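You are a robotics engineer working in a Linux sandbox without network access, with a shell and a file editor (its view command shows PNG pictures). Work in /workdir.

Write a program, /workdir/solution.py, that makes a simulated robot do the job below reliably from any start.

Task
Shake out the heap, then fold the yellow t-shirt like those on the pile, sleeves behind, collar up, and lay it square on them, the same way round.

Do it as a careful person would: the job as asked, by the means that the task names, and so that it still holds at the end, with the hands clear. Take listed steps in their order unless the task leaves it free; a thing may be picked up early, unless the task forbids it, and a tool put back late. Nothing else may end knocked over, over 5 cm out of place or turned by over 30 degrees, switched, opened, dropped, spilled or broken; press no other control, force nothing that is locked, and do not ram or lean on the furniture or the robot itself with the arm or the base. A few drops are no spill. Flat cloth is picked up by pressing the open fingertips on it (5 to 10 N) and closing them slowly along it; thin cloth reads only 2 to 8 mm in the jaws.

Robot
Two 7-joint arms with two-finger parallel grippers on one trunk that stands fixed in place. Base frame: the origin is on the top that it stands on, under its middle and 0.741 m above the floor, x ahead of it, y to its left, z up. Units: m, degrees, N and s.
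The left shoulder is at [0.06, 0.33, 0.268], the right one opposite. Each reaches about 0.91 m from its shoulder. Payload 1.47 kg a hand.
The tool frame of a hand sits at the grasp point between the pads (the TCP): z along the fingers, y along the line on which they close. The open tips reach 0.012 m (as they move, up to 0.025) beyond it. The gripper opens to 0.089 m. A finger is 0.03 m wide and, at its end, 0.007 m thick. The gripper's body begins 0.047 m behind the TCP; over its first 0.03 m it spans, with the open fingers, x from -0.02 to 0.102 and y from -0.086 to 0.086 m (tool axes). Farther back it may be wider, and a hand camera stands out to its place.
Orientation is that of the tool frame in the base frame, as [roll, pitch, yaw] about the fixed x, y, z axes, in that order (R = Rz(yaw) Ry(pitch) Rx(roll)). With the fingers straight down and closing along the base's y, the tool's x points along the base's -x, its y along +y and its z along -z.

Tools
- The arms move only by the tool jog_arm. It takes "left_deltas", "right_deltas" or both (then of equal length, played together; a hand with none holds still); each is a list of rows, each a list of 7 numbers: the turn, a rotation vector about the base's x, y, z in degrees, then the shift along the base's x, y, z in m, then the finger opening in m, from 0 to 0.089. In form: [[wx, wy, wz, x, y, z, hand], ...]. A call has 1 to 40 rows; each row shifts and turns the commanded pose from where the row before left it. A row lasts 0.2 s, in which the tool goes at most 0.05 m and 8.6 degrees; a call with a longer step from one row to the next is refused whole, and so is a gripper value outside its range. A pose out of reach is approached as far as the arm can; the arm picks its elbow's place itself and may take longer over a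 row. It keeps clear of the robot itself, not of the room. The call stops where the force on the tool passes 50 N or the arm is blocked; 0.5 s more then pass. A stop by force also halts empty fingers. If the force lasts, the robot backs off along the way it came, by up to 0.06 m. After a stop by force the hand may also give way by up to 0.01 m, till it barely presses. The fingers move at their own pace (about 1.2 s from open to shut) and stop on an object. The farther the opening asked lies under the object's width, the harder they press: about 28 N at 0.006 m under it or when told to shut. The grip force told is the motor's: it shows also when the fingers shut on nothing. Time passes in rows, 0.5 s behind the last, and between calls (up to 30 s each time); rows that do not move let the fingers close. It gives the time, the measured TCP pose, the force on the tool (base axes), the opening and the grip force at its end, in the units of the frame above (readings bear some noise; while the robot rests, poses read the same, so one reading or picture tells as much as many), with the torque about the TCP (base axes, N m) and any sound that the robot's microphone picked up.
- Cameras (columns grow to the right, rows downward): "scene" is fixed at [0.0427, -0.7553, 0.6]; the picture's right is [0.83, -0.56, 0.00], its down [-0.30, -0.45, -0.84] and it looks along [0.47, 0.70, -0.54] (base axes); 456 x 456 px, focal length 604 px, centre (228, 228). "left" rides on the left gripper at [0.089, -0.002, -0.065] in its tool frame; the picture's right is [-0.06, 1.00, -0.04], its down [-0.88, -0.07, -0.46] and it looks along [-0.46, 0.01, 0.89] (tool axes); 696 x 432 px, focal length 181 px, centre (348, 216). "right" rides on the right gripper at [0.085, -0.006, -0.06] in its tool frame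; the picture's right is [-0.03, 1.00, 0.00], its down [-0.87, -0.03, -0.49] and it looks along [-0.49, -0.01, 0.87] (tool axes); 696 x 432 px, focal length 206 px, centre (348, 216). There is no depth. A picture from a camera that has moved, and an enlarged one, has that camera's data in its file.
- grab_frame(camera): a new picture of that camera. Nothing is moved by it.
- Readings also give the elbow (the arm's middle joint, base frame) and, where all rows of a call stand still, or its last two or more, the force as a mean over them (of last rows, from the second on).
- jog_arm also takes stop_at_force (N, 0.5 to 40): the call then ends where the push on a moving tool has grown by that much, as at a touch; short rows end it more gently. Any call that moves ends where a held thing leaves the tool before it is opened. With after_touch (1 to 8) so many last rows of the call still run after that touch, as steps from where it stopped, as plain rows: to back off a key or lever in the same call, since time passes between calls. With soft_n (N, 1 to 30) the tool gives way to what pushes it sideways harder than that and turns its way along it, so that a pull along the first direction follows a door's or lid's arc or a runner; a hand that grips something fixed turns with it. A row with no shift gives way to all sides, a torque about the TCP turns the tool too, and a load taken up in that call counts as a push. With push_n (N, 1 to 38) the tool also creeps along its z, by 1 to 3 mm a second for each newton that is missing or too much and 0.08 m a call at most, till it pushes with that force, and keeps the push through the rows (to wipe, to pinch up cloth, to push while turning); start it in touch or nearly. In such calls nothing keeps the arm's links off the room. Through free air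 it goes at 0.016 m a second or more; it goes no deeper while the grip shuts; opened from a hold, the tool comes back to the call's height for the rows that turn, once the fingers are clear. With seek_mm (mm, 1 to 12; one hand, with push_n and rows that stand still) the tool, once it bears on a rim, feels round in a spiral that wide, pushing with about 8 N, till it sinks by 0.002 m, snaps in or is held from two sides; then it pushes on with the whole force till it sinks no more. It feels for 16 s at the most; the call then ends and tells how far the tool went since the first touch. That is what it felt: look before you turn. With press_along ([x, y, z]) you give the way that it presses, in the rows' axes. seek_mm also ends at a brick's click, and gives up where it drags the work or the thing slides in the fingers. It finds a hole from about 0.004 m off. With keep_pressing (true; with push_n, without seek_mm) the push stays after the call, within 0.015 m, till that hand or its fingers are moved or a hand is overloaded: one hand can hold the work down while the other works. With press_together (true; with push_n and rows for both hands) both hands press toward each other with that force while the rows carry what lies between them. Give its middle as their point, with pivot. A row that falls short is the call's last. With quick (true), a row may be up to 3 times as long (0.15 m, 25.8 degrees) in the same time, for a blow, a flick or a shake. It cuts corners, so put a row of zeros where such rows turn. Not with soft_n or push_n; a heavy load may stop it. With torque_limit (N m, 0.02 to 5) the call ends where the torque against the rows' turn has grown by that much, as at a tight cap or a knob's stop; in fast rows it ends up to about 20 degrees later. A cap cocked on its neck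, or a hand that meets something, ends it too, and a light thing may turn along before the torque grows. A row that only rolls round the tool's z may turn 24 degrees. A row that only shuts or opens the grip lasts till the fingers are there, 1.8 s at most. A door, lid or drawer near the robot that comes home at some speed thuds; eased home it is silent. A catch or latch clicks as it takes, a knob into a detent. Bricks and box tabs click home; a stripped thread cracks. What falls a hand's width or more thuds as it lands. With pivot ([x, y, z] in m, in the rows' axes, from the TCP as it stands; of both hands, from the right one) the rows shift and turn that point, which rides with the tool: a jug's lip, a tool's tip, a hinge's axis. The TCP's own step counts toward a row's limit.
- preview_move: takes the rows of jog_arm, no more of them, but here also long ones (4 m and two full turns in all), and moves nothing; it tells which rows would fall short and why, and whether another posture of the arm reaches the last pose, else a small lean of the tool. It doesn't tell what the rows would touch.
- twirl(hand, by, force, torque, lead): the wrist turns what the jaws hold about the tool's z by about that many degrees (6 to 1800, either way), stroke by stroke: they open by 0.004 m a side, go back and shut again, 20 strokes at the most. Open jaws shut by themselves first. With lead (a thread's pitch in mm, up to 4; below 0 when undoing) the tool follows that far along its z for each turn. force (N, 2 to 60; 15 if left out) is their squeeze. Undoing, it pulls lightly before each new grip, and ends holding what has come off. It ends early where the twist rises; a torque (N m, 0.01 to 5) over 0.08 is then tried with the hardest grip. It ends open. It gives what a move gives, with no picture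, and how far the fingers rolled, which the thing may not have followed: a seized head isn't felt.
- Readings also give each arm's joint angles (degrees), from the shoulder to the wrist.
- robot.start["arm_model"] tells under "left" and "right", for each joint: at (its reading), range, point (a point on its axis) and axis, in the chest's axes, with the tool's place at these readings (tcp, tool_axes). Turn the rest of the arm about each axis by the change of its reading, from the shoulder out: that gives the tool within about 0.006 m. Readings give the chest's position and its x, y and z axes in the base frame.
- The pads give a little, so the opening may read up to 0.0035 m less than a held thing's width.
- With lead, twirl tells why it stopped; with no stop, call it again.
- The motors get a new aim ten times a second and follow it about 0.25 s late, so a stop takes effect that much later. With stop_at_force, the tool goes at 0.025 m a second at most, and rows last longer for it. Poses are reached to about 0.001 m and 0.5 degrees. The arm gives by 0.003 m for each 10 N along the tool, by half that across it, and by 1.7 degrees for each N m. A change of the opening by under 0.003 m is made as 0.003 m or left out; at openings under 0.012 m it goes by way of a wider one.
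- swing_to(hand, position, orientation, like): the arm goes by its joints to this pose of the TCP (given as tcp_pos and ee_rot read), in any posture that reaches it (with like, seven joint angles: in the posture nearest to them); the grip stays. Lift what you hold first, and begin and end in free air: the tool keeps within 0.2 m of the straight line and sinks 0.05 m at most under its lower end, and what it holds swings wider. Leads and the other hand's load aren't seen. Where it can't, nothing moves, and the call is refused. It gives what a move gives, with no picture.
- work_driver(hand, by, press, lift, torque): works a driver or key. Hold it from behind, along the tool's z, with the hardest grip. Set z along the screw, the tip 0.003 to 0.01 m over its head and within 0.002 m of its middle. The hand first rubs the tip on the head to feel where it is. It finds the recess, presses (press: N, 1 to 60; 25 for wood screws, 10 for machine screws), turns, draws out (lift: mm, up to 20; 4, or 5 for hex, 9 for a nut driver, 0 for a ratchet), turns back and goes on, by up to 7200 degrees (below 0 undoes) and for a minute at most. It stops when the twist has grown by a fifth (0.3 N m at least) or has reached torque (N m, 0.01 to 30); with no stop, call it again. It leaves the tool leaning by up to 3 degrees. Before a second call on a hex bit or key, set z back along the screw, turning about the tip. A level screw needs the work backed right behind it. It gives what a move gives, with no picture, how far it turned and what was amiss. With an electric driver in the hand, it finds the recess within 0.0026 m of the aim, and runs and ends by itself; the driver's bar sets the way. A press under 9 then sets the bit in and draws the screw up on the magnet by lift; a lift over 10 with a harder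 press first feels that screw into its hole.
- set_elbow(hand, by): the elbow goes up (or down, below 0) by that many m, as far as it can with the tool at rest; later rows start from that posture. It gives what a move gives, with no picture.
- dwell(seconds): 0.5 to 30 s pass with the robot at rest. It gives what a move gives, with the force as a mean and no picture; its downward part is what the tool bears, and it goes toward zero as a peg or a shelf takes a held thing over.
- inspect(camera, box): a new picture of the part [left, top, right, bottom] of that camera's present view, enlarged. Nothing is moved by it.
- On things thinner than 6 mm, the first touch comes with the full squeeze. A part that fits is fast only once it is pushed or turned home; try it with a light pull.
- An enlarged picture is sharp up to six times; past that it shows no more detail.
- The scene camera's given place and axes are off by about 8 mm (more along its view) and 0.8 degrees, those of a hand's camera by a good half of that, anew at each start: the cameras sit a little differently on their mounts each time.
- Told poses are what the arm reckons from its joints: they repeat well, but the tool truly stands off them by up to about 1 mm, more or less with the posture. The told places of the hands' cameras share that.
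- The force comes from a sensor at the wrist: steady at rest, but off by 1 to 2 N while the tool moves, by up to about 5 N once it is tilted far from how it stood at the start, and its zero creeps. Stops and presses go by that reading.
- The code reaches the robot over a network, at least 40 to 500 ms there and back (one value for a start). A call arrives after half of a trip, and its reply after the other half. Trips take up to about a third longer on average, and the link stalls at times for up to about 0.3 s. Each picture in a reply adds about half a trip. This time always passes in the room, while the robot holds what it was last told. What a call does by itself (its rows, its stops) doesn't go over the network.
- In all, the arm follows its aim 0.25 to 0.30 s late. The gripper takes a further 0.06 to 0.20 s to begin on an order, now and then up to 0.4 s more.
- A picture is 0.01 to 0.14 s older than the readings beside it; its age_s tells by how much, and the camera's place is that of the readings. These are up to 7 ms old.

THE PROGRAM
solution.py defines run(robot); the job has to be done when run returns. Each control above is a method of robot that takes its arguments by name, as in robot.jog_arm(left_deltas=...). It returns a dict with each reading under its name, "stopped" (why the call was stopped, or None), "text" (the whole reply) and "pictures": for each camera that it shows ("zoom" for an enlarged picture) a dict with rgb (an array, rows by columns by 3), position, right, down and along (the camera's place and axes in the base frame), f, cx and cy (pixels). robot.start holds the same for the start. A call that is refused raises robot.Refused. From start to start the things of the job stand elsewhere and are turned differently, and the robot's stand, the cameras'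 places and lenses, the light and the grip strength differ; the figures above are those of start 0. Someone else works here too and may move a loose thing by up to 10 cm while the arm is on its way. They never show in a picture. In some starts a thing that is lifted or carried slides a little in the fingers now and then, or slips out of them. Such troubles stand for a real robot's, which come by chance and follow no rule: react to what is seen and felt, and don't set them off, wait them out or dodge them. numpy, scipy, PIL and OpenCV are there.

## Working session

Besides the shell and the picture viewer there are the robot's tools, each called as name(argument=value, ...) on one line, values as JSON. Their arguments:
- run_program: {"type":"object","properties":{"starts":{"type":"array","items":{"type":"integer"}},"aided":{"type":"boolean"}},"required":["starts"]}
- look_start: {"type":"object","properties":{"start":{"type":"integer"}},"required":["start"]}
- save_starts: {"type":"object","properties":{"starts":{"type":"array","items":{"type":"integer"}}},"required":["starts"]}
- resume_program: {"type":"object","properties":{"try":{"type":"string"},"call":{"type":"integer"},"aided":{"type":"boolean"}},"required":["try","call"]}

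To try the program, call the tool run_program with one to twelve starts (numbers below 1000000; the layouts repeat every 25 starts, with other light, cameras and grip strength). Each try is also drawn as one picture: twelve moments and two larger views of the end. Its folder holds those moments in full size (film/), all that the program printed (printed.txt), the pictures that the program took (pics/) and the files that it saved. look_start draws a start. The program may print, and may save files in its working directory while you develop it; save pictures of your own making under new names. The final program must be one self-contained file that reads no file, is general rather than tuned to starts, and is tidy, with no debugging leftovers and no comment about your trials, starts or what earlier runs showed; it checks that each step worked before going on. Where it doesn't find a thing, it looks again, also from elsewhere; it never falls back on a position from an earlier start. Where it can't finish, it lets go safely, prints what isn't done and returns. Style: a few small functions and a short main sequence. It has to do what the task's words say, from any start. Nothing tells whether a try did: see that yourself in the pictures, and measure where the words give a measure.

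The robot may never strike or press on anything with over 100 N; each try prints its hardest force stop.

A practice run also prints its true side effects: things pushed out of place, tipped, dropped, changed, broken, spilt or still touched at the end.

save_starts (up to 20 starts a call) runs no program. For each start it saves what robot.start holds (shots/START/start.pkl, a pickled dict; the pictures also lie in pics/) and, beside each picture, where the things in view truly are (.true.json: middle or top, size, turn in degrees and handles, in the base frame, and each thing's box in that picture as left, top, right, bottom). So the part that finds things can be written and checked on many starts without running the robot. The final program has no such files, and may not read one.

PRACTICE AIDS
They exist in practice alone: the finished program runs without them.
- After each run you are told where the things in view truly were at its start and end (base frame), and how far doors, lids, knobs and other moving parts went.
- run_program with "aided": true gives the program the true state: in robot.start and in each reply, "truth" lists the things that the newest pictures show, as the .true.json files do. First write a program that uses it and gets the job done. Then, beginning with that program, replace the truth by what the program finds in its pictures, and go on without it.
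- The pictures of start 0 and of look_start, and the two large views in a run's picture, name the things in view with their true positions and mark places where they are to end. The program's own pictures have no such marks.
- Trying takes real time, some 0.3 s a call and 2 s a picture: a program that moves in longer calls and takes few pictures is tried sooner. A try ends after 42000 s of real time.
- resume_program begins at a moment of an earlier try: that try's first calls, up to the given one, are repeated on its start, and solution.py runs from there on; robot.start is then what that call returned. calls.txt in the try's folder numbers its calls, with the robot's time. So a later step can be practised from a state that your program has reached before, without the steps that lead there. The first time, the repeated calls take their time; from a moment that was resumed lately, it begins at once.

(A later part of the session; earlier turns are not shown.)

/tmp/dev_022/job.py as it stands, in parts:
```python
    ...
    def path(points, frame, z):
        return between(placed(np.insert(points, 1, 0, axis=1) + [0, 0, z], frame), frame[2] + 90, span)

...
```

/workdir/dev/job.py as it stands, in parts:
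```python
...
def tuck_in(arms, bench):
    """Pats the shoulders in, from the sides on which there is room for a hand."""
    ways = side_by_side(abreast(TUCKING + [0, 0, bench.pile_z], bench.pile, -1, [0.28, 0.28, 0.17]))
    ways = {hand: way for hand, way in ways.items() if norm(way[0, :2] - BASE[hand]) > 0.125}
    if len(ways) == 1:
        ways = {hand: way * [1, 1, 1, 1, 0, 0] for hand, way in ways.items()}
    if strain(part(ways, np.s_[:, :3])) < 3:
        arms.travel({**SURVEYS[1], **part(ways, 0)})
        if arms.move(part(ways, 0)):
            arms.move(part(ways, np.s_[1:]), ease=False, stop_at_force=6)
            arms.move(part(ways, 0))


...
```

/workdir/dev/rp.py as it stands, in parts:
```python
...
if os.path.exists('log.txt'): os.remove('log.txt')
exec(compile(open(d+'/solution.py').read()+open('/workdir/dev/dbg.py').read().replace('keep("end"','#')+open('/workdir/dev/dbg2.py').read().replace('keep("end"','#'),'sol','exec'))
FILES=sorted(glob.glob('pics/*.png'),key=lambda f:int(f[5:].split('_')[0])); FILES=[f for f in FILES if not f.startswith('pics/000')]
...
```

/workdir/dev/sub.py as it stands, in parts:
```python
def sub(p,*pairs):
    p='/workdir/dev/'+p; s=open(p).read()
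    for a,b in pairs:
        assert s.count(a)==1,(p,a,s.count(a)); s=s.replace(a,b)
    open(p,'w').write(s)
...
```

```bash
cd /workdir && python3 - <<'E'
import sys; sys.path.insert(0,'/workdir/dev')
from sub import *
sub('job.py',("[0.28, 0.28, 0.17]","[0.28, 0.28, 0.18]"))
E
cat dev/x13.py; cat dev/e3.py; cat dev/e4.py; cat dev/rp.py; dev/b.sh dbg dbg2 res x13; python3 dev/smoke.py 058_start775 2>&1 | tail -5
```

```text
LIMIT = 420
_c = check_pile
def check_pile(B):
    try: _c(B)
    finally: truth2(B); top_view(B)
# e3.py size cols glob... : top views; guides at +-.082/.107 across, +-.1145 along
import sys; sys.path.insert(0,'/workdir')
import os,pickle,glob; os.chdir('/tmp')
from solution import *
S,cols=int(sys.argv[1]),int(sys.argv[2]); ims=[]
for g in sys.argv[3:]:
  for d in sorted(glob.glob(f'/workdir/runs/{g}*')):
    D=pickle.load(open(d+'/d.pkl','rb'))
    if 'top' not in D: continue
    for p,pile,z in D.get('tops',[D['top']]):
      c,_=from_above(p,grid(pile,.14,.28/(S-1)),z+.022); im=np.clip(np.exp(c)-12,0,255).astype(np.uint8)[...,::-1].copy()
      for s in (1,-1):
          for a in (.082,.107): im[int((.14+s*a)/.28*S),::5]=(255,0,0)
          im[::5,int((.14+s*.1145)/.28*S)]=(255,0,0)
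      im=np.ascontiguousarray(np.rot90(im[::-1])); cv2.putText(im,d[-3:],(3,14),0,.5,(255,255,255)); ims.append(im)
while len(ims)%cols: ims.append(0*ims[0])
cv2.imwrite('/tmp/a.png',np.vstack([np.hstack(ims[i:i+cols]) for i in range(0,len(ims),cols)]))
# e4.py size cols glob... : the final check's close-ups, each half from the camera on that side; guides at +-.082/.107 across
import sys; sys.path.insert(0,'/workdir')
import os,pickle,glob; os.chdir('/tmp')
from solution import *
S,cols=int(sys.argv[1]),int(sys.argv[2]); ims=[]
for g in sys.argv[3:]:
  for d in sorted(glob.glob(f'/workdir/runs/{g}*')):
    D=pickle.load(open(d+'/d.pkl','rb'))['bench']; pile,z=D['pile'],D['pile_z']
    for f in sorted(glob.glob(d+'/c??.pkl'))[4:]:
      P,_,h,_,cells=pickle.load(open(f,'rb'))
      if h<z+.005: continue
      p=min(P,key=lambda p:abs(local(p['position'],pile)[1]))
      c,_=from_above(p,grid(pile,.14,.28/(S-1)),z+.02); im=np.clip(np.exp(c)-12,0,255).astype(np.uint8)[...,::-1].copy()
      for s in (1,-1):
          for a in (.082,.107): im[int((.14+s*a)/.28*S),::5]=(255,0,0)
          im[::5,int((.14+s*.1145)/.28*S)]=(255,0,0)
      im=np.ascontiguousarray(np.rot90(im[::-1])); cv2.putText(im,d[-3:],(3,14),0,.5,(255,255,255)); ims.append(im)
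while len(ims)%cols: ims.append(0*ims[0])
cv2.imwrite('/tmp/a.png',np.vstack([np.hstack(ims[i:i+cols]) for i in range(0,len(ims),cols)]))
# rp.py run nlooks : replays a clean run's pictures through its own solution.py with the debug logging
import sys,os,glob,pickle,re,json
d=sorted(glob.glob(f'/workdir/runs/*{sys.argv[1]}'))[-1]; os.chdir(d); NL=int(sys.argv[2])
if os.path.exists('log.txt'): os.remove('log.txt')
exec(compile(open(d+'/solution.py').read()+open('/workdir/dev/dbg.py').read().replace('keep("end"','#')+open('/workdir/dev/dbg2.py').read().replace('keep("end"','#'),'sol','exec'))
FILES=sorted(glob.glob('pics/*.png'),key=lambda f:int(f[5:].split('_')[0])); FILES=[f for f in FILES if not f.startswith('pics/000')]
class R:
    class Refused(Exception): pass
    def __init__(s):
        s.start=pickle.load(open('/workdir/shots/0/start.pkl','rb')); s.r=dict(s.start,stopped=None,text=''); s.n=0
    def T(s,h): return np.array(s.r[h+'_tcp_pos']),Rotation.from_euler('xyz',s.r[h+'_ee_rot'],degrees=True)
    def jog_arm(s,**o):
        s.r=dict(s.r)
        for h in HANDS:
            if h+'_deltas' not in o: continue
            p,r=s.T(h)
            for w in o[h+'_deltas']: p=p+w[3:6]; r=Rotation.from_rotvec(w[:3],degrees=True)*r
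            s.r.update({h+'_tcp_pos':p.tolist(),h+'_ee_rot':r.as_euler('xyz',degrees=True).tolist(),h+'_width':max(w[6],.004),h+'_wrist_force':[0,0,o.get('push_n',0)],h+'_joint angles':[0]*7})
        return s.r
    def swing_to(s,**o): return s.r
    def grab_frame(s,camera):
        if not FILES or s.n>NL: raise Over
        f=FILES.pop(0); s.n+=camera=='left'
        if camera not in f: print('out of step',f); raise Over
        p={k:np.array(v) for k,v in json.load(open(f[:-3]+'json')).items()}; p['rgb']=cv2.imread(f)[...,::-1]; note('file',f)
        return dict(s.r,pictures={camera:p})
    def inspect(s,camera,box): return s.grab_frame('zoom')
Bench.felt=lambda *a:None
run(R())
end t=0 ([0.0, -0.0], 0.0, 0.033) [-0.118 -0.09 ] [0.104 0.094]
mm centre [255,57] corners [[255,57],[255,57],[255,57],[255,57]] own_corners [[255,57],[255,57],[255,57],[255,57]] neck [255,57] top -0.034
smoke done [5]
```

run_program(starts=[850,852,853,856,858,860,863,866,868,870,871,874], aided=true)

```text
start 850: the program ran to its end; ended at 246 s after 163 calls; force stops 0; side effects: none; picture: runs/063_start850/film.png
truly, at the start (base frame, m): yellow t-shirt middle [0.414, -0.262, 0.031], its own corners (two of the hem, then the upper outer ends) [[0.353, -0.211, 0.0], [0.411, -0.255, 0.0], [0.382, -0.368, 0.0], [0.426, -0.169, 0.0]], the middle of its top edge [0.459, -0.336, 0.004], 20% lying open; folded t-shirt middle [0.213, 0.15, 0.03], turned 113.0 degrees; folded t-shirt middle [0.212, 0.159, 0.009], turned 110.0 degrees
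truly, at the end (base frame, m): yellow t-shirt middle [0.222, 0.16, 0.055], its own corners (two of the hem, then the upper outer ends) [[0.153, 0.068, 0.045], [0.105, 0.183, 0.054], [0.178, 0.122, 0.053], [0.158, 0.173, 0.056]], the middle of its top edge [0.119, 0.114, 0.042], 27% lying open; folded t-shirt middle [0.213, 0.15, 0.03], turned 113.0 degrees; folded t-shirt middle [0.212, 0.159, 0.009], turned 110.0 degrees
end t=234 ([-0.001, -0.002], -1.6, 0.034) [-0.118 -0.101] [0.114 0.098]
mm centre [-12,-5] corners [[85,86],[-109,80],[-110,-91],[75,-97]] own_corners [[87,53],[87,-72],[43,13],[42,-42]] neck [101,-3] top 0.046

start 852: the program ran to its end; ended at 261 s after 157 calls; force stops 0; side effects: none; picture: runs/063_start852/film.png
truly, at the start (base frame, m): yellow t-shirt middle [0.257, -0.275, 0.031], its own corners (two of the hem, then the upper outer ends) [[0.229, -0.201, 0.001], [0.259, -0.267, 0.001], [0.178, -0.352, 0.0], [0.314, -0.199, 0.0]], the middle of its top edge [0.261, -0.362, 0.005], 21% lying open; folded t-shirt middle [0.385, 0.188, 0.031], turned 115.0 degrees; folded t-shirt middle [0.384, 0.2, 0.009], turned 113.0 degrees
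truly, at the end (base frame, m): yellow t-shirt middle [0.399, 0.195, 0.057], its own corners (two of the hem, then the upper outer ends) [[0.351, 0.135, 0.062], [0.317, 0.184, 0.069], [0.38, 0.153, 0.067], [0.345, 0.229, 0.064]], the middle of its top edge [0.307, 0.147, 0.043], 25% lying open; folded t-shirt middle [0.385, 0.188, 0.031], turned 115.0 degrees; folded t-shirt middle [0.384, 0.2, 0.009], turned 113.0 degrees
end t=252 ([-0.0, 0.002], -1.5, 0.037) [-0.119 -0.101] [0.107 0.095]
mm centre [-14,-1] corners [[94,-80],[86,84],[-107,79],[-103,-87]] own_corners [[55,32],[64,-27],[21,29],[20,-55]] neck [89,2] top 0.046

start 853: the program ran to its end; ended at 225 s after 174 calls; force stops 0; side effects: none; picture: runs/063_start853/film.png
truly, at the start (base frame, m): yellow t-shirt middle [0.478, -0.181, 0.03], its own corners (two of the hem, then the upper outer ends) [[0.407, -0.146, 0.0], [0.474, -0.174, 0.0], [0.472, -0.291, -0.001], [0.468, -0.087, -0.001]], the middle of its top edge [0.54, -0.242, 0.004], 21% lying open; folded t-shirt middle [0.224, 0.201, 0.03], turned 112.0 degrees; folded t-shirt middle [0.227, 0.208, 0.008], turned 109.0 degrees
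truly, at the end (base frame, m): yellow t-shirt middle [0.239, 0.204, 0.056], its own corners (two of the hem, then the upper outer ends) [[0.174, 0.102, 0.042], [0.145, 0.191, 0.055], [0.219, 0.183, 0.051], [0.184, 0.221, 0.064]], the middle of its top edge [0.134, 0.172, 0.045], 28% lying open; folded t-shirt middle [0.224, 0.201, 0.03], turned 112.0 degrees; folded t-shirt middle [0.227, 0.208, 0.008], turned 109.0 degrees
end t=218 ([-0.001, -0.003], -2.5, 0.037) [-0.125 -0.103] [0.123 0.107]
mm centre [-14,1] corners [[85,88],[-107,82],[-110,-85],[87,-89]] own_corners [[85,70],[78,-23],[12,13],[30,-36]] neck [95,-10] top 0.046

start 856: the program ran to its end; ended at 211 s after 156 calls; force stops 0; side effects: none; picture: runs/063_start856/film.png
truly, at the start (base frame, m): yellow t-shirt middle [0.31, -0.425, 0.024], its own corners (two of the hem, then the upper outer ends) [[0.307, -0.346, -0.007], [0.314, -0.418, -0.007], [0.21, -0.472, -0.007], [0.388, -0.371, -0.007]], the middle of its top edge [0.286, -0.508, -0.003], 21% lying open; folded t-shirt middle [0.44, 0.112, 0.023], turned 64.0 degrees; folded t-shirt middle [0.447, 0.114, 0.002], turned 61.0 degrees
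truly, at the end (base frame, m): yellow t-shirt middle [0.452, 0.105, 0.051], its own corners (two of the hem, then the upper outer ends) [[0.382, 0.113, 0.057], [0.389, 0.164, 0.046], [0.405, 0.086, 0.064], [0.429, 0.164, 0.058]], the middle of its top edge [0.359, 0.163, 0.035], 27% lying open; folded t-shirt middle [0.44, 0.112, 0.023], turned 64.0 degrees
end t=205 ([0.006, -0.005], -2.9, 0.039) [-0.119 -0.102] [0.108 0.096]
mm centre [-14,0] corners [[92,83],[-107,84],[-112,-77],[94,-91]] own_corners [[53,23],[68,-26],[20,38],[32,-43]] neck [95,-12] top 0.05

start 858: the program ran to its end; ended at 292 s after 161 calls; force stops 0; side effects: none; picture: runs/063_start858/film.png
truly, at the start (base frame, m): yellow t-shirt middle [0.55, -0.364, 0.025], its own corners (two of the hem, then the upper outer ends) [[0.49, -0.312, -0.005], [0.548, -0.357, -0.005], [0.517, -0.47, -0.006], [0.564, -0.271, -0.006]], the middle of its top edge [0.594, -0.439, -0.002], 21% lying open; folded t-shirt middle [0.277, 0.059, 0.024], turned 112.0 degrees; folded t-shirt middle [0.279, 0.065, 0.003], turned 109.0 degrees
truly, at the end (base frame, m): yellow t-shirt middle [0.286, 0.066, 0.051], its own corners (two of the hem, then the upper outer ends) [[0.214, -0.025, 0.042], [0.176, 0.073, 0.044], [0.265, 0.032, 0.043], [0.222, 0.078, 0.053]], the middle of its top edge [0.186, 0.042, 0.037], 26% lying open; folded t-shirt middle [0.277, 0.059, 0.024], turned 112.0 degrees
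end t=278 ([0.001, -0.008], -4.6, 0.033) [-0.12  -0.102] [0.114 0.1  ]
mm centre [-10,-1] corners [[88,88],[-104,85],[-110,-79],[99,-80]] own_corners [[90,58],[90,-47],[22,23],[45,-35]] neck [92,-15] top 0.042

start 860: the program ran to its end; ended at 459 s after 295 calls; force stops 0; side effects: none; picture: runs/063_start860/film.png
truly, at the start (base frame, m): yellow t-shirt middle [0.53, -0.305, 0.03], its own corners (two of the hem, then the upper outer ends) [[0.465, -0.259, -0.001], [0.527, -0.298, -0.001], [0.506, -0.413, -0.001], [0.535, -0.211, -0.001]], the middle of its top edge [0.58, -0.376, 0.003], 21% lying open; folded t-shirt middle [0.276, 0.118, 0.029], turned 117.0 degrees; folded t-shirt middle [0.271, 0.129, 0.008], turned 115.0 degrees
truly, at the end (base frame, m): yellow t-shirt middle [0.388, -0.236, 0.005], its own corners (two of the hem, then the upper outer ends) [[0.247, -0.051, 0.01], [0.506, -0.054, -0.001], [0.602, -0.262, 0.01], [0.296, -0.269, 0.018]], the middle of its top edge [0.346, -0.314, 0.009], 70% lying open
STOP t=187.9 None ['right hand out of reach, approached as far as the arm can: row 29 (row 29: the arm would meet the other arm; short by 0.02 m and 7.0 degrees)']
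STOP t=189.9 None ['right hand out of reach, approached as far as the arm can: row 7 (row 7: the arm would meet the other arm; short by 0.018 m and 6.0 degrees)']
FAILED t=190 the arms were stopped
OVER

start 863: the program ran to its end; ended at 248 s after 158 calls; force stops 0; side effects: none; picture: runs/063_start863/film.png
truly, at the start (base frame, m): yellow t-shirt middle [0.421, -0.149, 0.027], its own corners (two of the hem, then the upper outer ends) [[0.354, -0.107, -0.003], [0.418, -0.143, -0.003], [0.404, -0.258, -0.004], [0.421, -0.055, -0.004]], the middle of its top edge [0.476, -0.216, 0.0], 21% lying open; folded t-shirt middle [0.256, 0.253, 0.026], turned 136.0 degrees
truly, at the end (base frame, m): yellow t-shirt middle [0.269, 0.266, 0.053], its own corners (two of the hem, then the upper outer ends) [[0.224, 0.187, 0.049], [0.189, 0.235, 0.046], [0.266, 0.21, 0.06], [0.21, 0.278, 0.071]], the middle of its top edge [0.2, 0.189, 0.038], 25% lying open; folded t-shirt middle [0.256, 0.253, 0.026], turned 136.0 degrees
end t=235 ([-0.001, 0.005], -1.8, 0.034) [-0.125 -0.092] [0.104 0.096]
mm centre [-16,5] corners [[88,-84],[87,92],[-107,91],[-107,-78]] own_corners [[72,28],[62,-31],[26,42],[17,-46]] neck [87,9] top 0.048

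start 866: the program ran to its end; ended at 453 s after 258 calls; force stops 0; side effects: none; picture: runs/063_start866/film.png
truly, at the start (base frame, m): yellow t-shirt middle [0.344, -0.306, 0.03], its own corners (two of the hem, then the upper outer ends) [[0.276, -0.265, 0.0], [0.341, -0.299, 0.0], [0.329, -0.415, -0.001], [0.342, -0.211, -0.001]], the middle of its top edge [0.401, -0.372, 0.004], 21% lying open; folded t-shirt middle [0.167, 0.18, 0.03], turned 142.0 degrees; folded t-shirt middle [0.162, 0.182, 0.008], turned 140.0 degrees
truly, at the end (base frame, m): yellow t-shirt middle [0.368, -0.071, 0.004], its own corners (two of the hem, then the upper outer ends) [[0.632, -0.017, 0.005], [0.504, -0.262, 0.0], [0.252, -0.166, -0.001], [0.302, 0.11, 0.005]], the middle of its top edge [0.182, -0.013, 0.0], 84% lying open
STOP t=223.7 None ['right hand out of reach, approached as far as the arm can: row 4 (row 4: the arm would meet the other arm; short by 0.012 m and 2.0 degrees)']
STOP t=225.6 None ['right hand out of reach, approached as far as the arm can: row 1 (row 1: the arm would meet the other arm; short by 0.005 m and 0.0 degrees)']
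FAILED t=226 the arms were stopped
STOP t=229.3 None ['right hand out of reach, approached as far as the arm can: row 1 (row 1: the arm would meet the other arm; short by 0.081 m and 5.0 degrees)']
STOP t=348.3 None ["right hand out of reach, approached as far as the arm can: row 15 (row 15: the arm would meet the robot's body; short by 0.01 m and 0.0 degrees)"]
FAILED t=350 the arms were stopped
OVER

start 868: the program ran to its end; ended at 249 s after 159 calls; force stops 0; side effects: none; picture: runs/063_start868/film.png
truly, at the start (base frame, m): yellow t-shirt middle [0.437, -0.33, 0.027], its own corners (two of the hem, then the upper outer ends) [[0.366, -0.296, -0.004], [0.433, -0.323, -0.004], [0.434, -0.44, -0.004], [0.426, -0.236, -0.004]], the middle of its top edge [0.5, -0.39, 0.0], 20% lying open; folded t-shirt middle [0.226, 0.092, 0.026], turned 133.0 degrees; folded t-shirt middle [0.221, 0.099, 0.005], turned 130.0 degrees
truly, at the end (base frame, m): yellow t-shirt middle [0.234, 0.104, 0.053], its own corners (two of the hem, then the upper outer ends) [[0.202, 0.04, 0.054], [0.138, 0.07, 0.053], [0.234, 0.072, 0.05], [0.18, 0.114, 0.059]], the middle of its top edge [0.153, 0.034, 0.04], 26% lying open; folded t-shirt middle [0.226, 0.092, 0.026], turned 133.0 degrees
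end t=236 ([0.005, -0.002], -3.0, 0.038) [-0.12  -0.092] [0.111 0.094]
mm centre [-11,-3] corners [[99,-86],[91,85],[-105,81],[-105,-88]] own_corners [[56,22],[83,-43],[11,20],[22,-47]] neck [96,-6] top 0.046

start 870: the program ran to its end; ended at 238 s after 159 calls; force stops 0; side effects: none; picture: runs/063_start870/film.png
truly, at the start (base frame, m): yellow t-shirt middle [0.368, -0.19, 0.027], its own corners (two of the hem, then the upper outer ends) [[0.379, -0.112, -0.004], [0.373, -0.184, -0.004], [0.262, -0.22, -0.004], [0.454, -0.151, -0.004]], the middle of its top edge [0.33, -0.268, 0.0], 20% lying open; folded t-shirt middle [0.483, 0.164, 0.026], turned 85.0 degrees; folded t-shirt middle [0.485, 0.178, 0.005], turned 82.0 degrees
truly, at the end (base frame, m): yellow t-shirt middle [0.493, 0.166, 0.054], its own corners (two of the hem, then the upper outer ends) [[0.424, 0.159, 0.045], [0.437, 0.198, 0.042], [0.442, 0.141, 0.058], [0.443, 0.22, 0.058]], the middle of its top edge [0.379, 0.174, 0.038], 26% lying open; folded t-shirt middle [0.483, 0.164, 0.026], turned 85.0 degrees; folded t-shirt middle [0.485, 0.178, 0.005], turned 82.0 degrees
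end t=231 ([0.01, 0.004], -0.3, 0.037) [-0.116 -0.107] [0.117 0.095]
mm centre [-8,0] corners [[103,87],[-109,78],[-106,-80],[100,-80]] own_corners [[60,13],[51,-27],[41,30],[47,-49]] neck [106,3] top 0.047

start 871: the program ran to its end; ended at 266 s after 158 calls; force stops 0; side effects: none; picture: runs/063_start871/film.png
truly, at the start (base frame, m): yellow t-shirt middle [0.497, -0.346, 0.03], its own corners (two of the hem, then the upper outer ends) [[0.434, -0.298, -0.001], [0.495, -0.339, -0.001], [0.471, -0.453, -0.001], [0.506, -0.252, -0.001]], the middle of its top edge [0.546, -0.418, 0.003], 20% lying open; folded t-shirt middle [0.258, 0.081, 0.029], turned 140.0 degrees; folded t-shirt middle [0.253, 0.087, 0.008], turned 137.0 degrees
truly, at the end (base frame, m): yellow t-shirt middle [0.266, 0.087, 0.055], its own corners (two of the hem, then the upper outer ends) [[0.244, 0.025, 0.063], [0.174, 0.038, 0.048], [0.255, 0.055, 0.065], [0.21, 0.058, 0.063]], the middle of its top edge [0.2, 0.007, 0.041], 26% lying open; folded t-shirt middle [0.258, 0.081, 0.029], turned 140.0 degrees; folded t-shirt middle [0.253, 0.087, 0.008], turned 137.0 degrees
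end t=254 ([0.005, -0.0], -1.1, 0.035) [-0.12  -0.093] [0.11  0.103]
mm centre [-10,0] corners [[99,-82],[93,84],[-107,79],[-111,-82]] own_corners [[52,22],[86,-40],[21,12],[48,-25]] neck [93,0] top 0.046

start 874: the program ran to its end; ended at 234 s after 163 calls; force stops 0; side effects: none; picture: runs/063_start874/film.png
truly, at the start (base frame, m): yellow t-shirt middle [0.521, -0.175, 0.028], its own corners (two of the hem, then the upper outer ends) [[0.447, -0.148, -0.002], [0.517, -0.169, -0.002], [0.528, -0.285, -0.003], [0.502, -0.082, -0.003]], the middle of its top edge [0.589, -0.229, 0.001], 20% lying open; folded t-shirt middle [0.263, 0.234, 0.027], turned 142.0 degrees
truly, at the end (base frame, m): yellow t-shirt middle [0.265, 0.244, 0.053], its own corners (two of the hem, then the upper outer ends) [[0.254, 0.133, 0.045], [0.176, 0.221, 0.049], [0.24, 0.19, 0.046], [0.207, 0.247, 0.068]], the middle of its top edge [0.198, 0.156, 0.04], 26% lying open; folded t-shirt middle [0.263, 0.234, 0.027], turned 142.0 degrees; folded t-shirt middle [0.257, 0.239, 0.006], turned 140.0 degrees
end t=226 ([0.007, -0.009], -0.6, 0.036) [-0.123 -0.105] [0.108 0.095]
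mm centre [-9,-4] corners [[103,-77],[94,80],[-105,71],[-104,-84]] own_corners [[86,55],[63,-60],[49,9],[23,-51]] neck [101,-3] top 0.043
```

```bash
cd /workdir; cat dev/dbg.py dev/dbg2.py; ls runs/063_start860; cut -c1-220 runs/063_start860/log.txt | head -120
```

```text
import os, pickle, time
START = int(os.getcwd().split("start")[-1].split("_")[0]) if "start" in os.getcwd() else -1
DATA = {}
def log(*a):
    with open("log.txt", "a") as f: print(*a, file=f)
_jog = Arms.jog
def jog(self, rows, **o):
    t = time.time()
    ok = _jog(self, rows, **o)
    r = self.reading
    log("jog", len(next(iter(rows.values()))), o, "%.0fs t=%.1f" % (time.time() - t, r["t"]), *[(h[0], np.round(self.pose(h), 3).tolist(), r[h + "_wrist_force"], r[h + "_width"], [int(j) for j in r[h + "_joint angles"]]) for h in rows])
    if not ok:
        m = "STOP t=%.1f %s %s" % (r["t"], r["stopped"], [l[:160] for l in r["text"].split("\n") if "reach" in l])
        log(m)
        if r['stopped'] or len(next(iter(rows.values()))) != 6: print(m)
    return ok
Arms.jog = jog
def keep(name, value):
    DATA[name] = value
    pickle.dump(DATA, open("d.pkl", "wb"))
def note(*a):
    a = [np.round(x, 3).tolist() if isinstance(x, (np.ndarray, np.floating, float)) else x for x in a]
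    log("##", *a)
COUNT = [0]
_find_cloth = find_cloth
def find_cloth(pictures, points, height, region):
    t = time.process_time(); c = _find_cloth(pictures, points, height, region)
    name = "c%02d" % COUNT[0]; COUNT[0] += 1
    pickle.dump((pictures, points[[0, 0, -1], [0, -1, 0]], height, region.astype(np.float16), c.astype(np.float32)), open(name + ".pkl", "wb"))
    F = np.r_[points[0, 0], bearing(points[0, -1] - points[0, 0])]
    m = np.zeros(region.shape, bool); ij = np.round(local(c, F) / CELL).astype(int); m[ij[:, 1], ij[:, 0]] = True
    ims = []
    for p in pictures:
        col, seen = from_above(p, points, height)
        im = np.clip(np.exp(col) - 12, 0, 255).astype(np.uint8)[..., ::-1].copy(); im[~(seen & (region > 0.003))] //= 2; im[grown(m, 1) & ~m] = (255, 0, 0); ims.append(im[::-1])
    cv2.imwrite("v_" + name + ".png", np.hstack(ims)); note(name, len(c) * CELL ** 2, time.process_time() - t)
    return c
def traced(name, show, owner=None):
    f = getattr(owner, name) if owner else globals()[name]
    def g(*a, **k):
        r = f(*a, **k); note(name, *show(r, *a)); return r
    if owner: setattr(owner, name, g)
    else: globals()[name] = g
traced("find_print", lambda r, *a: r)
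traced("find_hem", lambda r, c, *a: [r] + ([] if r is None else [side_edges(c, r, [.05, .12, .2]), np.array([edge(c, r, [.2, s], 0, .03)[0] for s in (.075, -.075)])]))
traced("best_place", lambda r, B, o, sign, span, aft: (aft.__name__, r, sign, "room", room(abreast(laying(o[:, 0].max()), r, sign, span))))
traced("mount_errors", lambda r, v: (len(v), *r))
traced("centred", lambda r, c, *a: (r, side_edges(c, r, [.04, .12, .21, .3, .37])))
traced("print_near", lambda r, B, *a: [r, getattr(B, "pile_z", 0)], Bench)
for _n in ("open_out", "lay_by_hem", "lay_by_shoulders", "fetch", "fold_side", "lay_on_pile"):
    def _g(*a, _f=globals()[_n], **k): note("step", _f.__name__, k); return _f(*a, **k)
    globals()[_n] = _g
traced("stretch", lambda r, *a: [r])
traced("pinch", lambda r, A, poses, o: [o, [A.reading[h + "_width"] for h in poses], np.array([A.pose(h)[2] for h in poses])], Arms)
traced("shirt", lambda r, B, *a: [B.pile, B.z, B.pile_z, keep("bench", {k: v for k, v in vars(B).items() if k not in ("arms",)})], Bench)
_check_pile = check_pile
def check_pile(B):
    got = {}
    pn, cl = B.print_near, B.cloth
    B.print_near = lambda *a: got.setdefault("mark", pn(*a))
    B.cloth = lambda *a: got.setdefault("cells", cl(*a))
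    try:
        _check_pile(B)
    finally:
        del B.print_near, B.cloth
        wanted, mark = np.r_[placed(PRINT_ON_PILE, B.pile), B.pile[2]], got["mark"]
        q = local(got["cells"], B.pile)
        print("end t=%.0f" % B.arms.reading["t"], None if mark is None else (np.round(local(mark, wanted), 3).tolist(), float(round(mark[2] - wanted[2], 1)), float(round(mark[3] - B.pile_z, 3))), np.round(q.min(0), 3), np.round(q.max(0), 3))
        keep("end", (B.close_ups(B.pile, 0.17), B.pile, B.pile_z))
_put_down = put_down
def put_down(arms, bench):
    import sys
    e = sys.exc_info()[1]
    if e is not None:
        print("FAILED t=%.0f" % arms.reading["t"], e); note("FAILED", str(e))
    return _put_down(arms, bench)
LIMIT = 400
_shirt = Bench.shirt
def shirt(self):
    r = _shirt(self)
    if self.arms.reading["t"] > LIMIT: raise Over
    return r
Bench.shirt = shirt
_run = run
def run(robot):
    try: _run(robot)
    except Over: print("OVER")
c00.pkl
c01.pkl
c02.pkl
c03.pkl
c04.pkl
c05.pkl
c06.pkl
c07.pkl
c08.pkl
c09.pkl
c10.pkl
c11.pkl
c12.pkl
c13.pkl
c14.pkl
c15.pkl
c16.pkl
c17.pkl
c18.pkl
calls.txt
d.pkl
film
film.png
log.txt
pics
printed.txt
solution.py
v_c00.png
v_c01.png
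v_c02.png
v_c03.png
v_c04.png
v_c05.png
v_c06.png
v_c07.png
v_c08.png
v_c09.png
v_c10.png
v_c11.png
v_c12.png
v_c13.png
v_c14.png
v_c15.png
v_c16.png
v_c17.png
v_c18.png
jog 10 {'quick': True} 2s t=2.6 ('l', [0.389, 0.21, 0.55, -30.0, 20.871, -12.05], [-0.2, 1.0, 0.1], 0.0887, [18, -30, -1, 94, 4, 92, -11]) ('r', [0.39, -0.26, 0.55, 11.115, 16.564, 3.353], [0.1, 0.0, -0.7], 0.0887, [-17,
## find_print [0.321, 0.138, 27.409] 0.89
## find_print [0.321, 0.138, 27.778] 0.954
## find_print [0.314, 0.135, 28.739] 0.943
## print_near [0.318, 0.137, 28.258, 0.03] 0
jog 3 {'quick': True} 1s t=5.7 ('l', [0.331, 0.357, 0.45, -25.093, -0.838, -15.127], [-0.2, 0.1, 0.0], 0.0887, [16, -32, -21, 103, 4, 108, -25]) ('r', [0.33, -0.084, 0.451, 24.954, -0.861, 14.775], [0.0, 0.4, -0.3], 0.08
## find_print [0.322, 0.139, 27.216] 0.951
## find_print [0.314, 0.139, 28.506] 0.944
jog 3 {'quick': True} 1s t=11.3 ('l', [0.329, 0.357, 0.2, -25.086, -0.969, -15.177], [-0.5, 0.3, 0.2], 0.0887, [-4, -37, -11, 149, 7, 71, -41]) ('r', [0.33, -0.084, 0.2, 24.954, -0.861, 14.775], [0.1, 0.1, 0.0], 0.0887, 
## find_print [0.321, 0.138, 26.844] 0.935
## find_print [0.313, 0.137, 29.111] 0.924
jog 6 {'quick': True} 1s t=13.9 ('l', [0.331, 0.356, 0.2, -140.206, -0.857, -15.007], [-0.3, 0.3, -0.2], 0.0887, [22, -44, -34, 149, -8, 71, -140]) ('r', [0.331, -0.084, 0.2, 140.307, -0.743, 15.02], [0.4, 0.3, -0.6], 0.
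## find_print [0.318, 0.126, 27.358] 0.941
## find_print [0.312, 0.131, 28.711] 0.932
jog 3 {'quick': True} 1s t=17.7 ('l', [0.33, 0.357, 0.45, -139.852, -0.938, -14.643], [-0.1, 0.3, 0.0], 0.0887, [35, -37, -30, 103, -3, 108, -130]) ('r', [0.331, -0.083, 0.449, 140.115, -1.037, 14.918], [0.0, -0.1, -0.7]
## find_print [0.318, 0.127, 27.51] 0.942
## find_print [0.312, 0.132, 28.359] 0.945
## mount_errors 8 [[0.003, 0.001, 0.002, -0.004, 0.006, -0.0], [0.003, 0.001, -0.003, -0.001, -0.004, 0.015]] 0.035
jog 7 {'quick': True} 2s t=21.9 ('l', [0.391, 0.21, 0.55, -29.721, 20.536, -11.832], [0.3, 1.1, 0.0], 0.0887, [-20, -32, 17, 92, 22, 97, -26]) ('r', [0.39, -0.26, 0.55, 10.745, 16.549, 3.437], [0.0, 0.2, -0.7], 0.0887, [
## c00 0.019 0.101
## best_place to_fold [0.588, -0.332, 142.5] -1 room [0.092, 0.082, 0.187, 0.191]
jog 1 {'quick': True} 2s t=27.0 ('l', [0.391, 0.21, 0.55, -29.721, 20.796, -11.98], [0.4, 0.9, -0.1], 0.0887, [18, -29, -1, 93, 4, 92, -11]) ('r', [0.39, -0.26, 0.55, 11.03, 16.551, 3.424], [-0.4, 0.2, -0.3], 0.0887, [22
## find_print [0.315, 0.134, 27.645] 0.954
## find_print [0.318, 0.136, 27.924] 0.941
## print_near [0.317, 0.135, 27.785, 0.038] 0.035
## c01 0.031 0.397
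## c02 0.031 0.122
## shirt [0.356, 0.153, 27.785] 0.001 0.035 None
## find_hem None
## step open_out {}
## best_place <lambda> [0.439, -0.285, 105.0] -1 room [0.047, 0.095, 0.078, 0.081]
jog 7 {'quick': True} 3s t=33.8 ('l', [0.534, -0.208, 0.16, 82.393, 4.138, -5.199], [0.1, 0.2, 0.0], 0.04, [40, 51, 16, 51, -12, 72, 135]) ('r', [0.507, -0.415, 0.161, 82.4, 0.311, 0.059], [0.1, 0.5, -0.4], 0.04, [30, 0,
jog 5 {} 2s t=37.8 ('l', [0.533, -0.209, 0.051, 82.834, 2.069, -1.974], [0.1, 0.0, 0.0], 0.04, [42, 60, 13, 50, -13, 66, 136]) ('r', [0.508, -0.415, 0.051, 82.4, 0.126, 0.185], [-0.1, 0.3, -0.2], 0.04, [26, 14, -37, 130,
jog 1 {'stop_at_force': 12} 10s t=40.0 ('l', [0.533, -0.209, 0.012, 82.42, 1.401, -1.599], [0.0, 0.2, 0.2], 0.04, [42, 65, 13, 49, -13, 64, 135]) ('r', [0.506, -0.415, 0.012, 83.0, 0.063, -0.31], [0.1, 0.6, -0.1], 0.04, 
jog 3 {'push_n': 7} 12s t=41.2 ('l', [0.534, -0.209, 0.004, 82.321, 1.385, -1.7], [-0.4, 0.7, 2.9], 0.0405, [42, 65, 13, 49, -13, 63, 135]) ('r', [0.507, -0.415, 0.004, 83.001, 0.162, -0.322], [0.0, 0.3, -0.2], 0.04, [22
jog 4 {'push_n': 7} 23s t=42.6 ('l', [0.534, -0.21, 0.003, 82.324, 1.358, -1.899], [-0.4, 1.2, 5.7], 0.0405, [42, 65, 13, 49, -13, 63, 135]) ('r', [0.509, -0.415, -0.0, 83.001, 0.67, -0.284], [0.7, -0.2, 6.0], 0.0408, [2
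jog 7 {'push_n': 7} 45s t=44.6 ('l', [0.534, -0.211, 0.004, 82.531, 1.524, -2.217], [-1.6, 0.4, 6.3], 0.0047, [42, 65, 13, 50, -12, 62, 136]) ('r', [0.509, -0.415, 0.001, 83.501, 0.585, -0.167], [1.3, 0.0, 7.9], 0.0045, 
## pinch 0.04 [0.0047, 0.0045] [0.004, 0.001]
jog 15 {} 85s t=48.4 ('l', [0.459, -0.084, 0.516, 90.541, 14.328, -14.417], [0.3, 0.7, -0.6], 0.0047, [38, 14, 11, 52, -4, 92, 138]) ('r', [0.457, -0.293, 0.517, 89.7, -0.501, -0.097], [0.3, 0.2, -0.5], 0.0045, [30, 1, -
jog 3 {} 25s t=49.6 ('l', [0.459, -0.085, 0.515, 90.541, 14.328, -14.417], [0.2, 0.6, -0.6], 0.0047, [38, 14, 11, 52, -4, 92, 138]) ('r', [0.457, -0.293, 0.516, 89.7, -0.501, -0.097], [0.2, 0.2, -0.7], 0.0045, [30, 1, -2
jog 4 {} 26s t=51.0 ('l', [0.46, -0.07, 0.515, 90.541, 14.328, -14.417], [0.3, 0.6, -0.5], 0.0047, [36, 11, 11, 56, -2, 91, 137]) ('r', [0.457, -0.307, 0.517, 89.6, -0.501, -0.097], [-0.1, 0.7, -0.4], 0.0045, [29, 0, -26
jog 4 {} 26s t=52.4 ('l', [0.46, -0.056, 0.515, 90.541, 14.328, -14.417], [0.3, 0.7, -0.5], 0.0047, [35, 9, 10, 60, -1, 90, 135]) ('r', [0.457, -0.321, 0.517, 89.6, -0.501, -0.097], [0.0, 0.3, -0.4], 0.0045, [28, 0, -27,
jog 4 {} 25s t=53.8 ('l', [0.46, -0.042, 0.515, 90.541, 14.328, -14.417], [0.4, 0.7, -0.5], 0.0047, [33, 6, 10, 63, 0, 89, 134]) ('r', [0.457, -0.335, 0.517, 89.6, -0.501, -0.097], [-0.1, 0.4, -0.3], 0.0045, [27, 0, -28,
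jog 4 {} 24s t=55.2 ('l', [0.46, -0.028, 0.515, 90.541, 14.328, -14.417], [0.3, 0.8, -0.5], 0.0047, [32, 4, 9, 66, 0, 88, 132]) ('r', [0.456, -0.349, 0.517, 89.6, -0.501, -0.097], [0.2, 0.5, -0.4], 0.0045, [26, 0, -29, 6
jog 4 {} 25s t=56.7 ('l', [0.461, -0.015, 0.515, 90.541, 14.328, -14.417], [0.3, 0.6, -0.7], 0.0047, [31, 2, 8, 68, 1, 88, 130]) ('r', [0.455, -0.363, 0.517, 89.6, -0.501, -0.097], [0.2, 0.6, -0.3], 0.0045, [25, 0, -30, 
jog 4 {} 24s t=58.1 ('l', [0.46, -0.001, 0.515, 90.541, 14.328, -14.417], [0.3, 0.2, -0.6], 0.0047, [30, 0, 7, 71, 2, 88, 129]) ('r', [0.456, -0.378, 0.517, 89.6, -0.501, -0.097], [0.1, 0.6, -0.6], 0.0045, [23, 1, -31, 6
jog 4 {} 25s t=59.5 ('l', [0.46, 0.014, 0.515, 90.454, 14.302, -14.54], [0.4, -0.2, -0.5], 0.0047, [29, -1, 6, 73, 3, 87, 127]) ('r', [0.455, -0.391, 0.517, 89.7, -0.501, -0.097], [0.0, 1.1, -0.5], 0.0045, [22, 1, -32, 6
## stretch 0.405
jog 8 {'quick': True} 54s t=62.5 ('l', [0.46, 0.014, 0.515, 90.454, 14.302, -14.54], [0.3, 0.1, -0.6], 0.0047, [28, -1, 8, 73, 3, 87, 127]) ('r', [0.455, -0.391, 0.517, 89.7, -0.501, -0.097], [-0.1, 1.2, -0.3], 0.0045, [
jog 19 {} 76s t=67.1 ('l', [0.539, 0.125, 0.351, 14.7, -0.193, -0.051], [-0.4, -0.1, -0.3], 0.0045, [14, 10, 10, 80, -1, 89, 39]) ('r', [0.147, 0.02, 0.351, 15.099, -0.271, 0.238], [0.6, 0.5, -0.4], 0.004, [19, -32, 39, 
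jog 3 {} 20s t=68.3 ('l', [0.539, 0.125, 0.351, 14.8, -0.193, -0.051], [-0.3, 0.0, -0.4], 0.0045, [14, 10, 10, 80, -1, 89, 39]) ('r', [0.147, 0.02, 0.351, 15.0, -0.245, 0.141], [0.4, 0.4, -0.4], 0.004, [19, -31, 39, 113,
jog 17 {} 94s t=73.6 ('l', [0.629, -0.214, 0.012, 15.051, 13.549, -12.56], [-0.2, 1.6, 2.9], 0.0045, [38, 67, 10, 50, -13, 44, 64]) ('r', [0.238, -0.319, 0.011, 14.913, -7.774, -0.733], [0.2, 0.6, -0.2], 0.004, [54, -56,
jog 6 {} 25s t=75.5 ('l', [0.613, -0.199, 0.075, 15.198, 13.221, -12.738], [0.4, 0.9, -0.2], 0.0352, [36, 54, 11, 62, -12, 44, 64]) ('r', [0.248, -0.318, 0.078, 15.007, -7.702, -0.624], [-0.2, 0.6, 0.1], 0.0352, [53, -66
jog 8 {'quick': True} 2s t=78.5 ('l', [0.39, 0.209, 0.549, -30.0, 20.785, -12.0], [0.5, 0.7, -0.3], 0.0887, [12, -30, 1, 94, 7, 92, -14]) ('r', [0.391, -0.261, 0.549, 11.015, 16.865, 3.382], [-0.2, 0.3, -0.3], 0.0887, [7
## find_print [0.315, 0.134, 27.719] 0.951
## find_print [0.318, 0.136, 27.86] 0.946
## print_near [0.317, 0.135, 27.789, 0.038] 0.035
## c03 0.096 0.356
## shirt [0.355, 0.153, 27.789] -0.002 0.035 None
## find_hem [0.387, -0.022, 285.0] [[0.159, 0.163, 0.179], [-0.16, -0.162, -0.172]] [0.276, 0.279]
## step lay_by_hem {}
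## best_place to_fold [0.588, -0.332, 142.5] -1 room [0.092, 0.082, 0.187, 0.191]
jog 9 {'quick': True} 3s t=87.0 ('l', [0.245, -0.068, 0.159, 14.0, -0.218, 0.461], [0.5, 0.4, 0.0], 0.0315, [-26, -36, 81, 124, 39, 67, 49]) ('r', [0.532, 0.004, 0.158, 178.9, -0.004, -0.2], [0.3, 0.0, -0.3], 0.032, [31,
jog 5 {} 1s t=92.0 ('l', [0.245, -0.068, 0.048, 14.201, 0.12, 0.34], [0.1, 0.2, 0.0], 0.0315, [62, 9, 2, 134, -1, 36, 80]) ('r', [0.532, 0.004, 0.049, 179.1, 0.098, -0.102], [0.3, 0.1, 0.2], 0.032, [31, 31, 4, 101, -3, 4
jog 1 {'stop_at_force': 12} 7s t=94.2 ('l', [0.245, -0.068, 0.009, 14.2, 0.243, -0.145], [0.1, 0.3, -0.1], 0.0315, [62, 14, 2, 135, -1, 29, 80]) ('r', [0.532, 0.005, 0.01, 179.1, -0.094, 0.402], [0.1, 0.3, -0.2], 0.032, 
jog 3 {'push_n': 7} 13s t=95.4 ('l', [0.246, -0.069, 0.001, 14.199, 0.267, -0.242], [0.2, 0.5, 1.8], 0.0315, [62, 15, 2, 135, -1, 28, 80]) ('r', [0.532, 0.005, 0.001, 179.1, -0.095, 0.302], [-0.5, 0.2, 1.7], 0.032, [30, 
jog 4 {'push_n': 7} 14s t=96.8 ('l', [0.247, -0.071, 0.0, 14.198, 0.487, -0.702], [-0.2, -0.3, 6.4], 0.032, [62, 16, 2, 135, -1, 27, 80]) ('r', [0.534, 0.005, 0.001, 179.0, 0.005, 0.3], [-2.1, -0.2, 6.5], 0.032, [30, 36,
jog 5 {'push_n': 7} 17s t=98.4 ('l', [0.247, -0.071, 0.001, 13.998, 0.485, -0.704], [0.6, -0.6, 6.7], 0.0025, [62, 16, 2, 135, -1, 27, 80]) ('r', [0.534, 0.005, 0.001, 179.5, 0.103, 0.299], [0.2, -0.6, 5.6], 0.0025, [30,
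## pinch 0.032 [0.0025, 0.0025] [0.001, 0.001]
jog 21 {} 50s t=103.2 ('l', [0.459, -0.04, 0.514, -89.453, 12.159, -10.665], [0.3, 0.7, -0.5], 0.0025, [48, 12, -6, 53, 1, 97, -47]) ('r', [0.458, -0.339, 0.514, 74.901, -0.211, 0.368], [0.1, 0.1, -0.3], 0.002, [8, 0, -1
jog 8 {'quick': True} 23s t=105.6 ('l', [0.458, -0.04, 0.515, -89.734, 12.304, -10.726], [0.1, 0.6, -0.5], 0.0025, [51, 12, -11, 53, 2, 97, -48]) ('r', [0.458, -0.338, 0.515, 75.0, -0.019, 0.316], [-0.2, 0.0, -0.2], 0.00
jog 14 {} 37s t=109.0 ('l', [0.293, 0.08, 0.463, -127.4, 0.037, -0.28], [0.2, 0.1, -0.3], 0.0025, [53, -18, -5, 92, -1, 106, -78]) ('r', [0.112, -0.155, 0.462, 37.6, -0.122, 0.158], [-0.2, 0.1, -0.4], 0.002, [9, -53, 19,
jog 3 {} 20s t=110.2 ('l', [0.294, 0.08, 0.463, -127.4, 0.037, -0.28], [0.2, 0.2, -0.4], 0.0025, [53, -18, -5, 91, -1, 106, -78]) ('r', [0.113, -0.155, 0.463, 37.7, -0.201, 0.097], [-0.1, 0.1, -0.4], 0.002, [9, -53, 19, 
jog 21 {} 69s t=115.0 ('l', [0.661, -0.202, 0.007, -127.52, 17.046, -14.901], [0.2, 0.8, -0.1], 0.0025, [44, 68, -5, 50, 6, 38, -88]) ('r', [0.481, -0.438, 0.007, 37.3, 0.182, -0.239], [-0.6, 0.4, 0.5], 0.002, [-1, 14, -
jog 6 {} 15s t=117.0 ('l', [0.642, -0.185, 0.069, -127.52, 17.046, -14.901], [0.4, 1.1, 0.0], 0.0352, [46, 54, -7, 66, 9, 37, -90]) ('r', [0.481, -0.437, 0.075, 37.3, 0.261, -0.178], [0.0, 0.2, 0.1], 0.0352, [0, 4, -14, 
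jog 8 {'quick': True} 1s t=119.2 ('l', [0.39, 0.21, 0.549, -29.921, 20.841, -12.103], [1.6, 0.1, -1.4], 0.0887, [39, -31, -12, 94, -5, 92, -3]) ('r', [0.39, -0.26, 0.549, 11.2, 16.48, 3.263], [0.4, 0.0, -0.3], 0.0887, [2
## find_print [0.315, 0.134, 27.699] 0.953
## find_print [0.318, 0.136, 28.023] 0.939
## print_near [0.316, 0.135, 27.861, 0.037] 0.035
## c04 0.147 0.356
## shirt [0.355, 0.153, 27.861] -0.002 0.035 None
## find_hem [0.592, -0.335, 142.5] [[0.16, 0.162, 0.162], [-0.164, -0.162, -0.161]] [0.424, 0.432]
## find_print [0.361, -0.168, 141.953] 0.956
## find_print [0.361, -0.161, 141.063] 0.958
## print_near [0.361, -0.165, 141.508, 0.012] 0.035
## centred [0.594, -0.336, 142.142] [[0.159, 0.163, 0.163, 0.207, 0.173], [-0.162, -0.162, -0.159, -0.228, -0.197]]
## step fold_side {}
jog 5 {'quick': True} 1s t=122.8 ('l', [0.323, -0.029, 0.161, -36.401, 0.136, 0.521], [0.2, -0.2, -0.1], 0.0445, [47, -1, 6, 126, 0, 55, 17]) ('r', [0.628, -0.255, 0.165, -36.8, 0.2, 0.1], [0.4, 0.4, 1.8], 0.0452, [0, 21
jog 5 {} 1s t=124.5 ('l', [0.323, -0.029, 0.048, -36.9, -0.18, -0.24], [0.5, 0.3, -0.2], 0.0445, [47, 10, 6, 133, -1, 36, 17]) ('r', [0.625, -0.256, 0.044, -36.8, 0.06, 0.08], [-0.2, -0.1, 0.5], 0.0452, [0, 30, 8, 103, -
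jog 1 {'stop_at_force': 12} 7s t=126.6 ('l', [0.322, -0.029, 0.009, -36.9, -0.18, -0.24], [0.3, 0.3, -0.1], 0.0445, [47, 15, 6, 134, -2, 30, 18]) ('r', [0.627, -0.256, 0.009, -36.301, 0.145, -0.479], [-0.5, 0.0, 0.3], 0.
jog 3 {'push_n': 7} 9s t=127.8 ('l', [0.322, -0.029, 0.001, -36.9, -0.1, -0.3], [0.5, 0.5, 1.8], 0.0445, [47, 16, 6, 134, -3, 28, 19]) ('r', [0.627, -0.256, 0.0, -36.301, 0.204, -0.398], [-0.8, 0.0, 2.5], 0.0452, [1, 35,
jog 4 {'push_n': 7} 14s t=129.3 ('l', [0.322, -0.03, 0.0, -36.901, -0.02, -0.36], [-0.8, 1.7, 6.6], 0.0447, [47, 16, 6, 134, -3, 28, 19]) ('r', [0.628, -0.256, -0.0, -36.3, 0.344, -0.377], [-1.6, 0.2, 6.8], 0.0455, [1, 3
jog 8 {'push_n': 7} 38s t=132.0 ('l', [0.323, -0.031, 0.002, -36.901, 0.36, -0.52], [-0.3, -0.2, 7.8], 0.0035, [47, 16, 6, 134, -3, 28, 19]) ('r', [0.629, -0.255, 0.001, -36.201, 0.205, -0.398], [-0.2, 0.2, 7.1], 0.004, 
## pinch 0.045 [0.0035, 0.004] [0.002, 0.001]
jog 19 {} 73s t=136.4 ('l', [0.323, -0.025, 0.005, -36.3, -0.322, 0.237], [0.2, 0.1, 1.1], 0.0035, [45, 16, 7, 134, -3, 30, 20]) ('r', [0.625, -0.255, 0.004, -36.8, -0.32, 0.24], [-0.7, -0.2, 2.3], 0.004, [1, 34, 7, 103,
jog 6 {} 28s t=138.4 ('l', [0.323, -0.026, 0.073, -36.401, -0.203, 0.398], [0.3, 0.0, -0.5], 0.0348, [44, 6, 8, 132, -1, 41, 18]) ('r', [0.625, -0.255, 0.071, -36.8, -0.24, 0.18], [-0.4, 0.2, 0.0], 0.0352, [0, 28, 7, 102
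jog 6 {'quick': True} 2s t=141.1 ('l', [0.39, 0.209, 0.549, -30.121, 20.798, -12.176], [0.6, 0.7, -0.5], 0.0885, [35, -31, -10, 94, -3, 92, -5]) ('r', [0.39, -0.26, 0.549, 10.9, 16.693, 3.215], [-0.3, -0.1, 0.0], 0.0885,
## find_print [0.315, 0.134, 27.728] 0.953
## find_print [0.318, 0.136, 27.79] 0.946
## print_near [0.316, 0.135, 27.759, 0.039] 0.035
## c05 0.104 0.333
## shirt [0.355, 0.153, 27.759] -0.002 0.035 None
## step fold_side {}
jog 6 {'quick': True} 2s t=144.3 ('l', [0.245, -0.13, 0.161, -39.201, 0.098, 0.436], [0.5, -0.4, 0.5], 0.0455, [49, 8, 19, 114, -3, 57, 31]) ('r', [0.531, -0.363, 0.161, -39.1, -0.0, -0.0], [-0.4, 0.3, 0.2], 0.0452, [-8,
jog 5 {} 2s t=146.8 ('l', [0.242, -0.13, 0.048, -38.8, -0.266, -0.171], [0.2, 0.1, -0.4], 0.0455, [53, 18, 15, 122, -6, 40, 34]) ('r', [0.531, -0.365, 0.047, -39.1, 0.078, -0.063], [-0.3, 0.3, 0.2], 0.0452, [-7, 14, 3, 1
jog 1 {'stop_at_force': 12} 11s t=148.9 ('l', [0.244, -0.13, 0.009, -39.3, -0.19, -0.232], [0.1, 0.0, -0.3], 0.0455, [54, 23, 14, 122, -9, 34, 35]) ('r', [0.531, -0.363, 0.008, -39.1, 0.078, -0.063], [-0.2, 0.2, 0.1], 0.
jog 3 {'push_n': 7} 20s t=150.1 ('l', [0.244, -0.131, 0.001, -39.3, -0.19, -0.232], [0.2, 0.2, 0.7], 0.0455, [54, 24, 13, 122, -9, 33, 35]) ('r', [0.531, -0.363, 0.001, -39.1, 0.078, -0.063], [-0.4, 0.3, 1.2], 0.0452, [-
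jog 4 {'push_n': 7} 32s t=152.1 ('l', [0.245, -0.131, -0.0, -39.2, 0.169, -0.267], [0.1, 0.9, 6.4], 0.0452, [54, 24, 13, 122, -10, 33, 36]) ('r', [0.532, -0.363, -0.0, -39.1, 0.218, -0.049], [-2.3, 0.5, 7.8], 0.0455, [-7
jog 8 {'push_n': 7} 41s t=154.3 ('l', [0.245, -0.132, 0.001, -39.3, 0.295, -0.113], [0.4, 1.4, 6.5], 0.0035, [54, 24, 13, 122, -10, 33, 36]) ('r', [0.533, -0.363, 0.001, -38.9, 0.218, -0.048], [-0.6, 0.5, 7.1], 0.0047, [
## pinch 0.045 [0.0035, 0.0047] [0.001, 0.001]
jog 19 {} 93s t=158.7 ('l', [0.242, -0.131, 0.006, -38.9, -0.281, -0.03], [0.8, 0.8, 1.9], 0.0035, [53, 24, 15, 122, -10, 34, 36]) ('r', [0.528, -0.365, 0.005, -39.4, -0.028, 0.281], [0.1, 0.8, 2.6], 0.0047, [-6, 19, 2, 
jog 6 {} 30s t=161.4 ('l', [0.241, -0.13, 0.073, -39.0, -0.281, -0.03], [0.4, 0.2, -0.4], 0.0348, [51, 15, 17, 121, -6, 44, 34]) ('r', [0.528, -0.365, 0.07, -39.4, -0.373, 0.177], [0.0, 0.4, 0.3], 0.0348, [-6, 11, 2, 126
jog 7 {'quick': True} 2s t=163.6 ('l', [0.39, 0.21, 0.55, -29.857, 20.995, -11.835], [0.3, 0.6, -0.5], 0.0887, [34, -30, -9, 94, -3, 92, -5]) ('r', [0.39, -0.26, 0.551, 10.885, 16.811, 3.134], [-0.7, -0.1, 0.0], 0.0887, 
## find_print [0.315, 0.134, 27.748] 0.95
## find_print [0.318, 0.136, 27.884] 0.946
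## print_near [0.316, 0.135, 27.816, 0.038] 0.035
## c06 0.07 0.328
## shirt [0.355, 0.153, 27.816] -0.002 0.035 None
## centred [0.593, -0.322, 142.086] [[0.082, 0.086, 0.083, 0.079, 0.08], [-0.085, -0.085, -0.082, -0.079, -0.076]]
## step lay_on_pile {}
```

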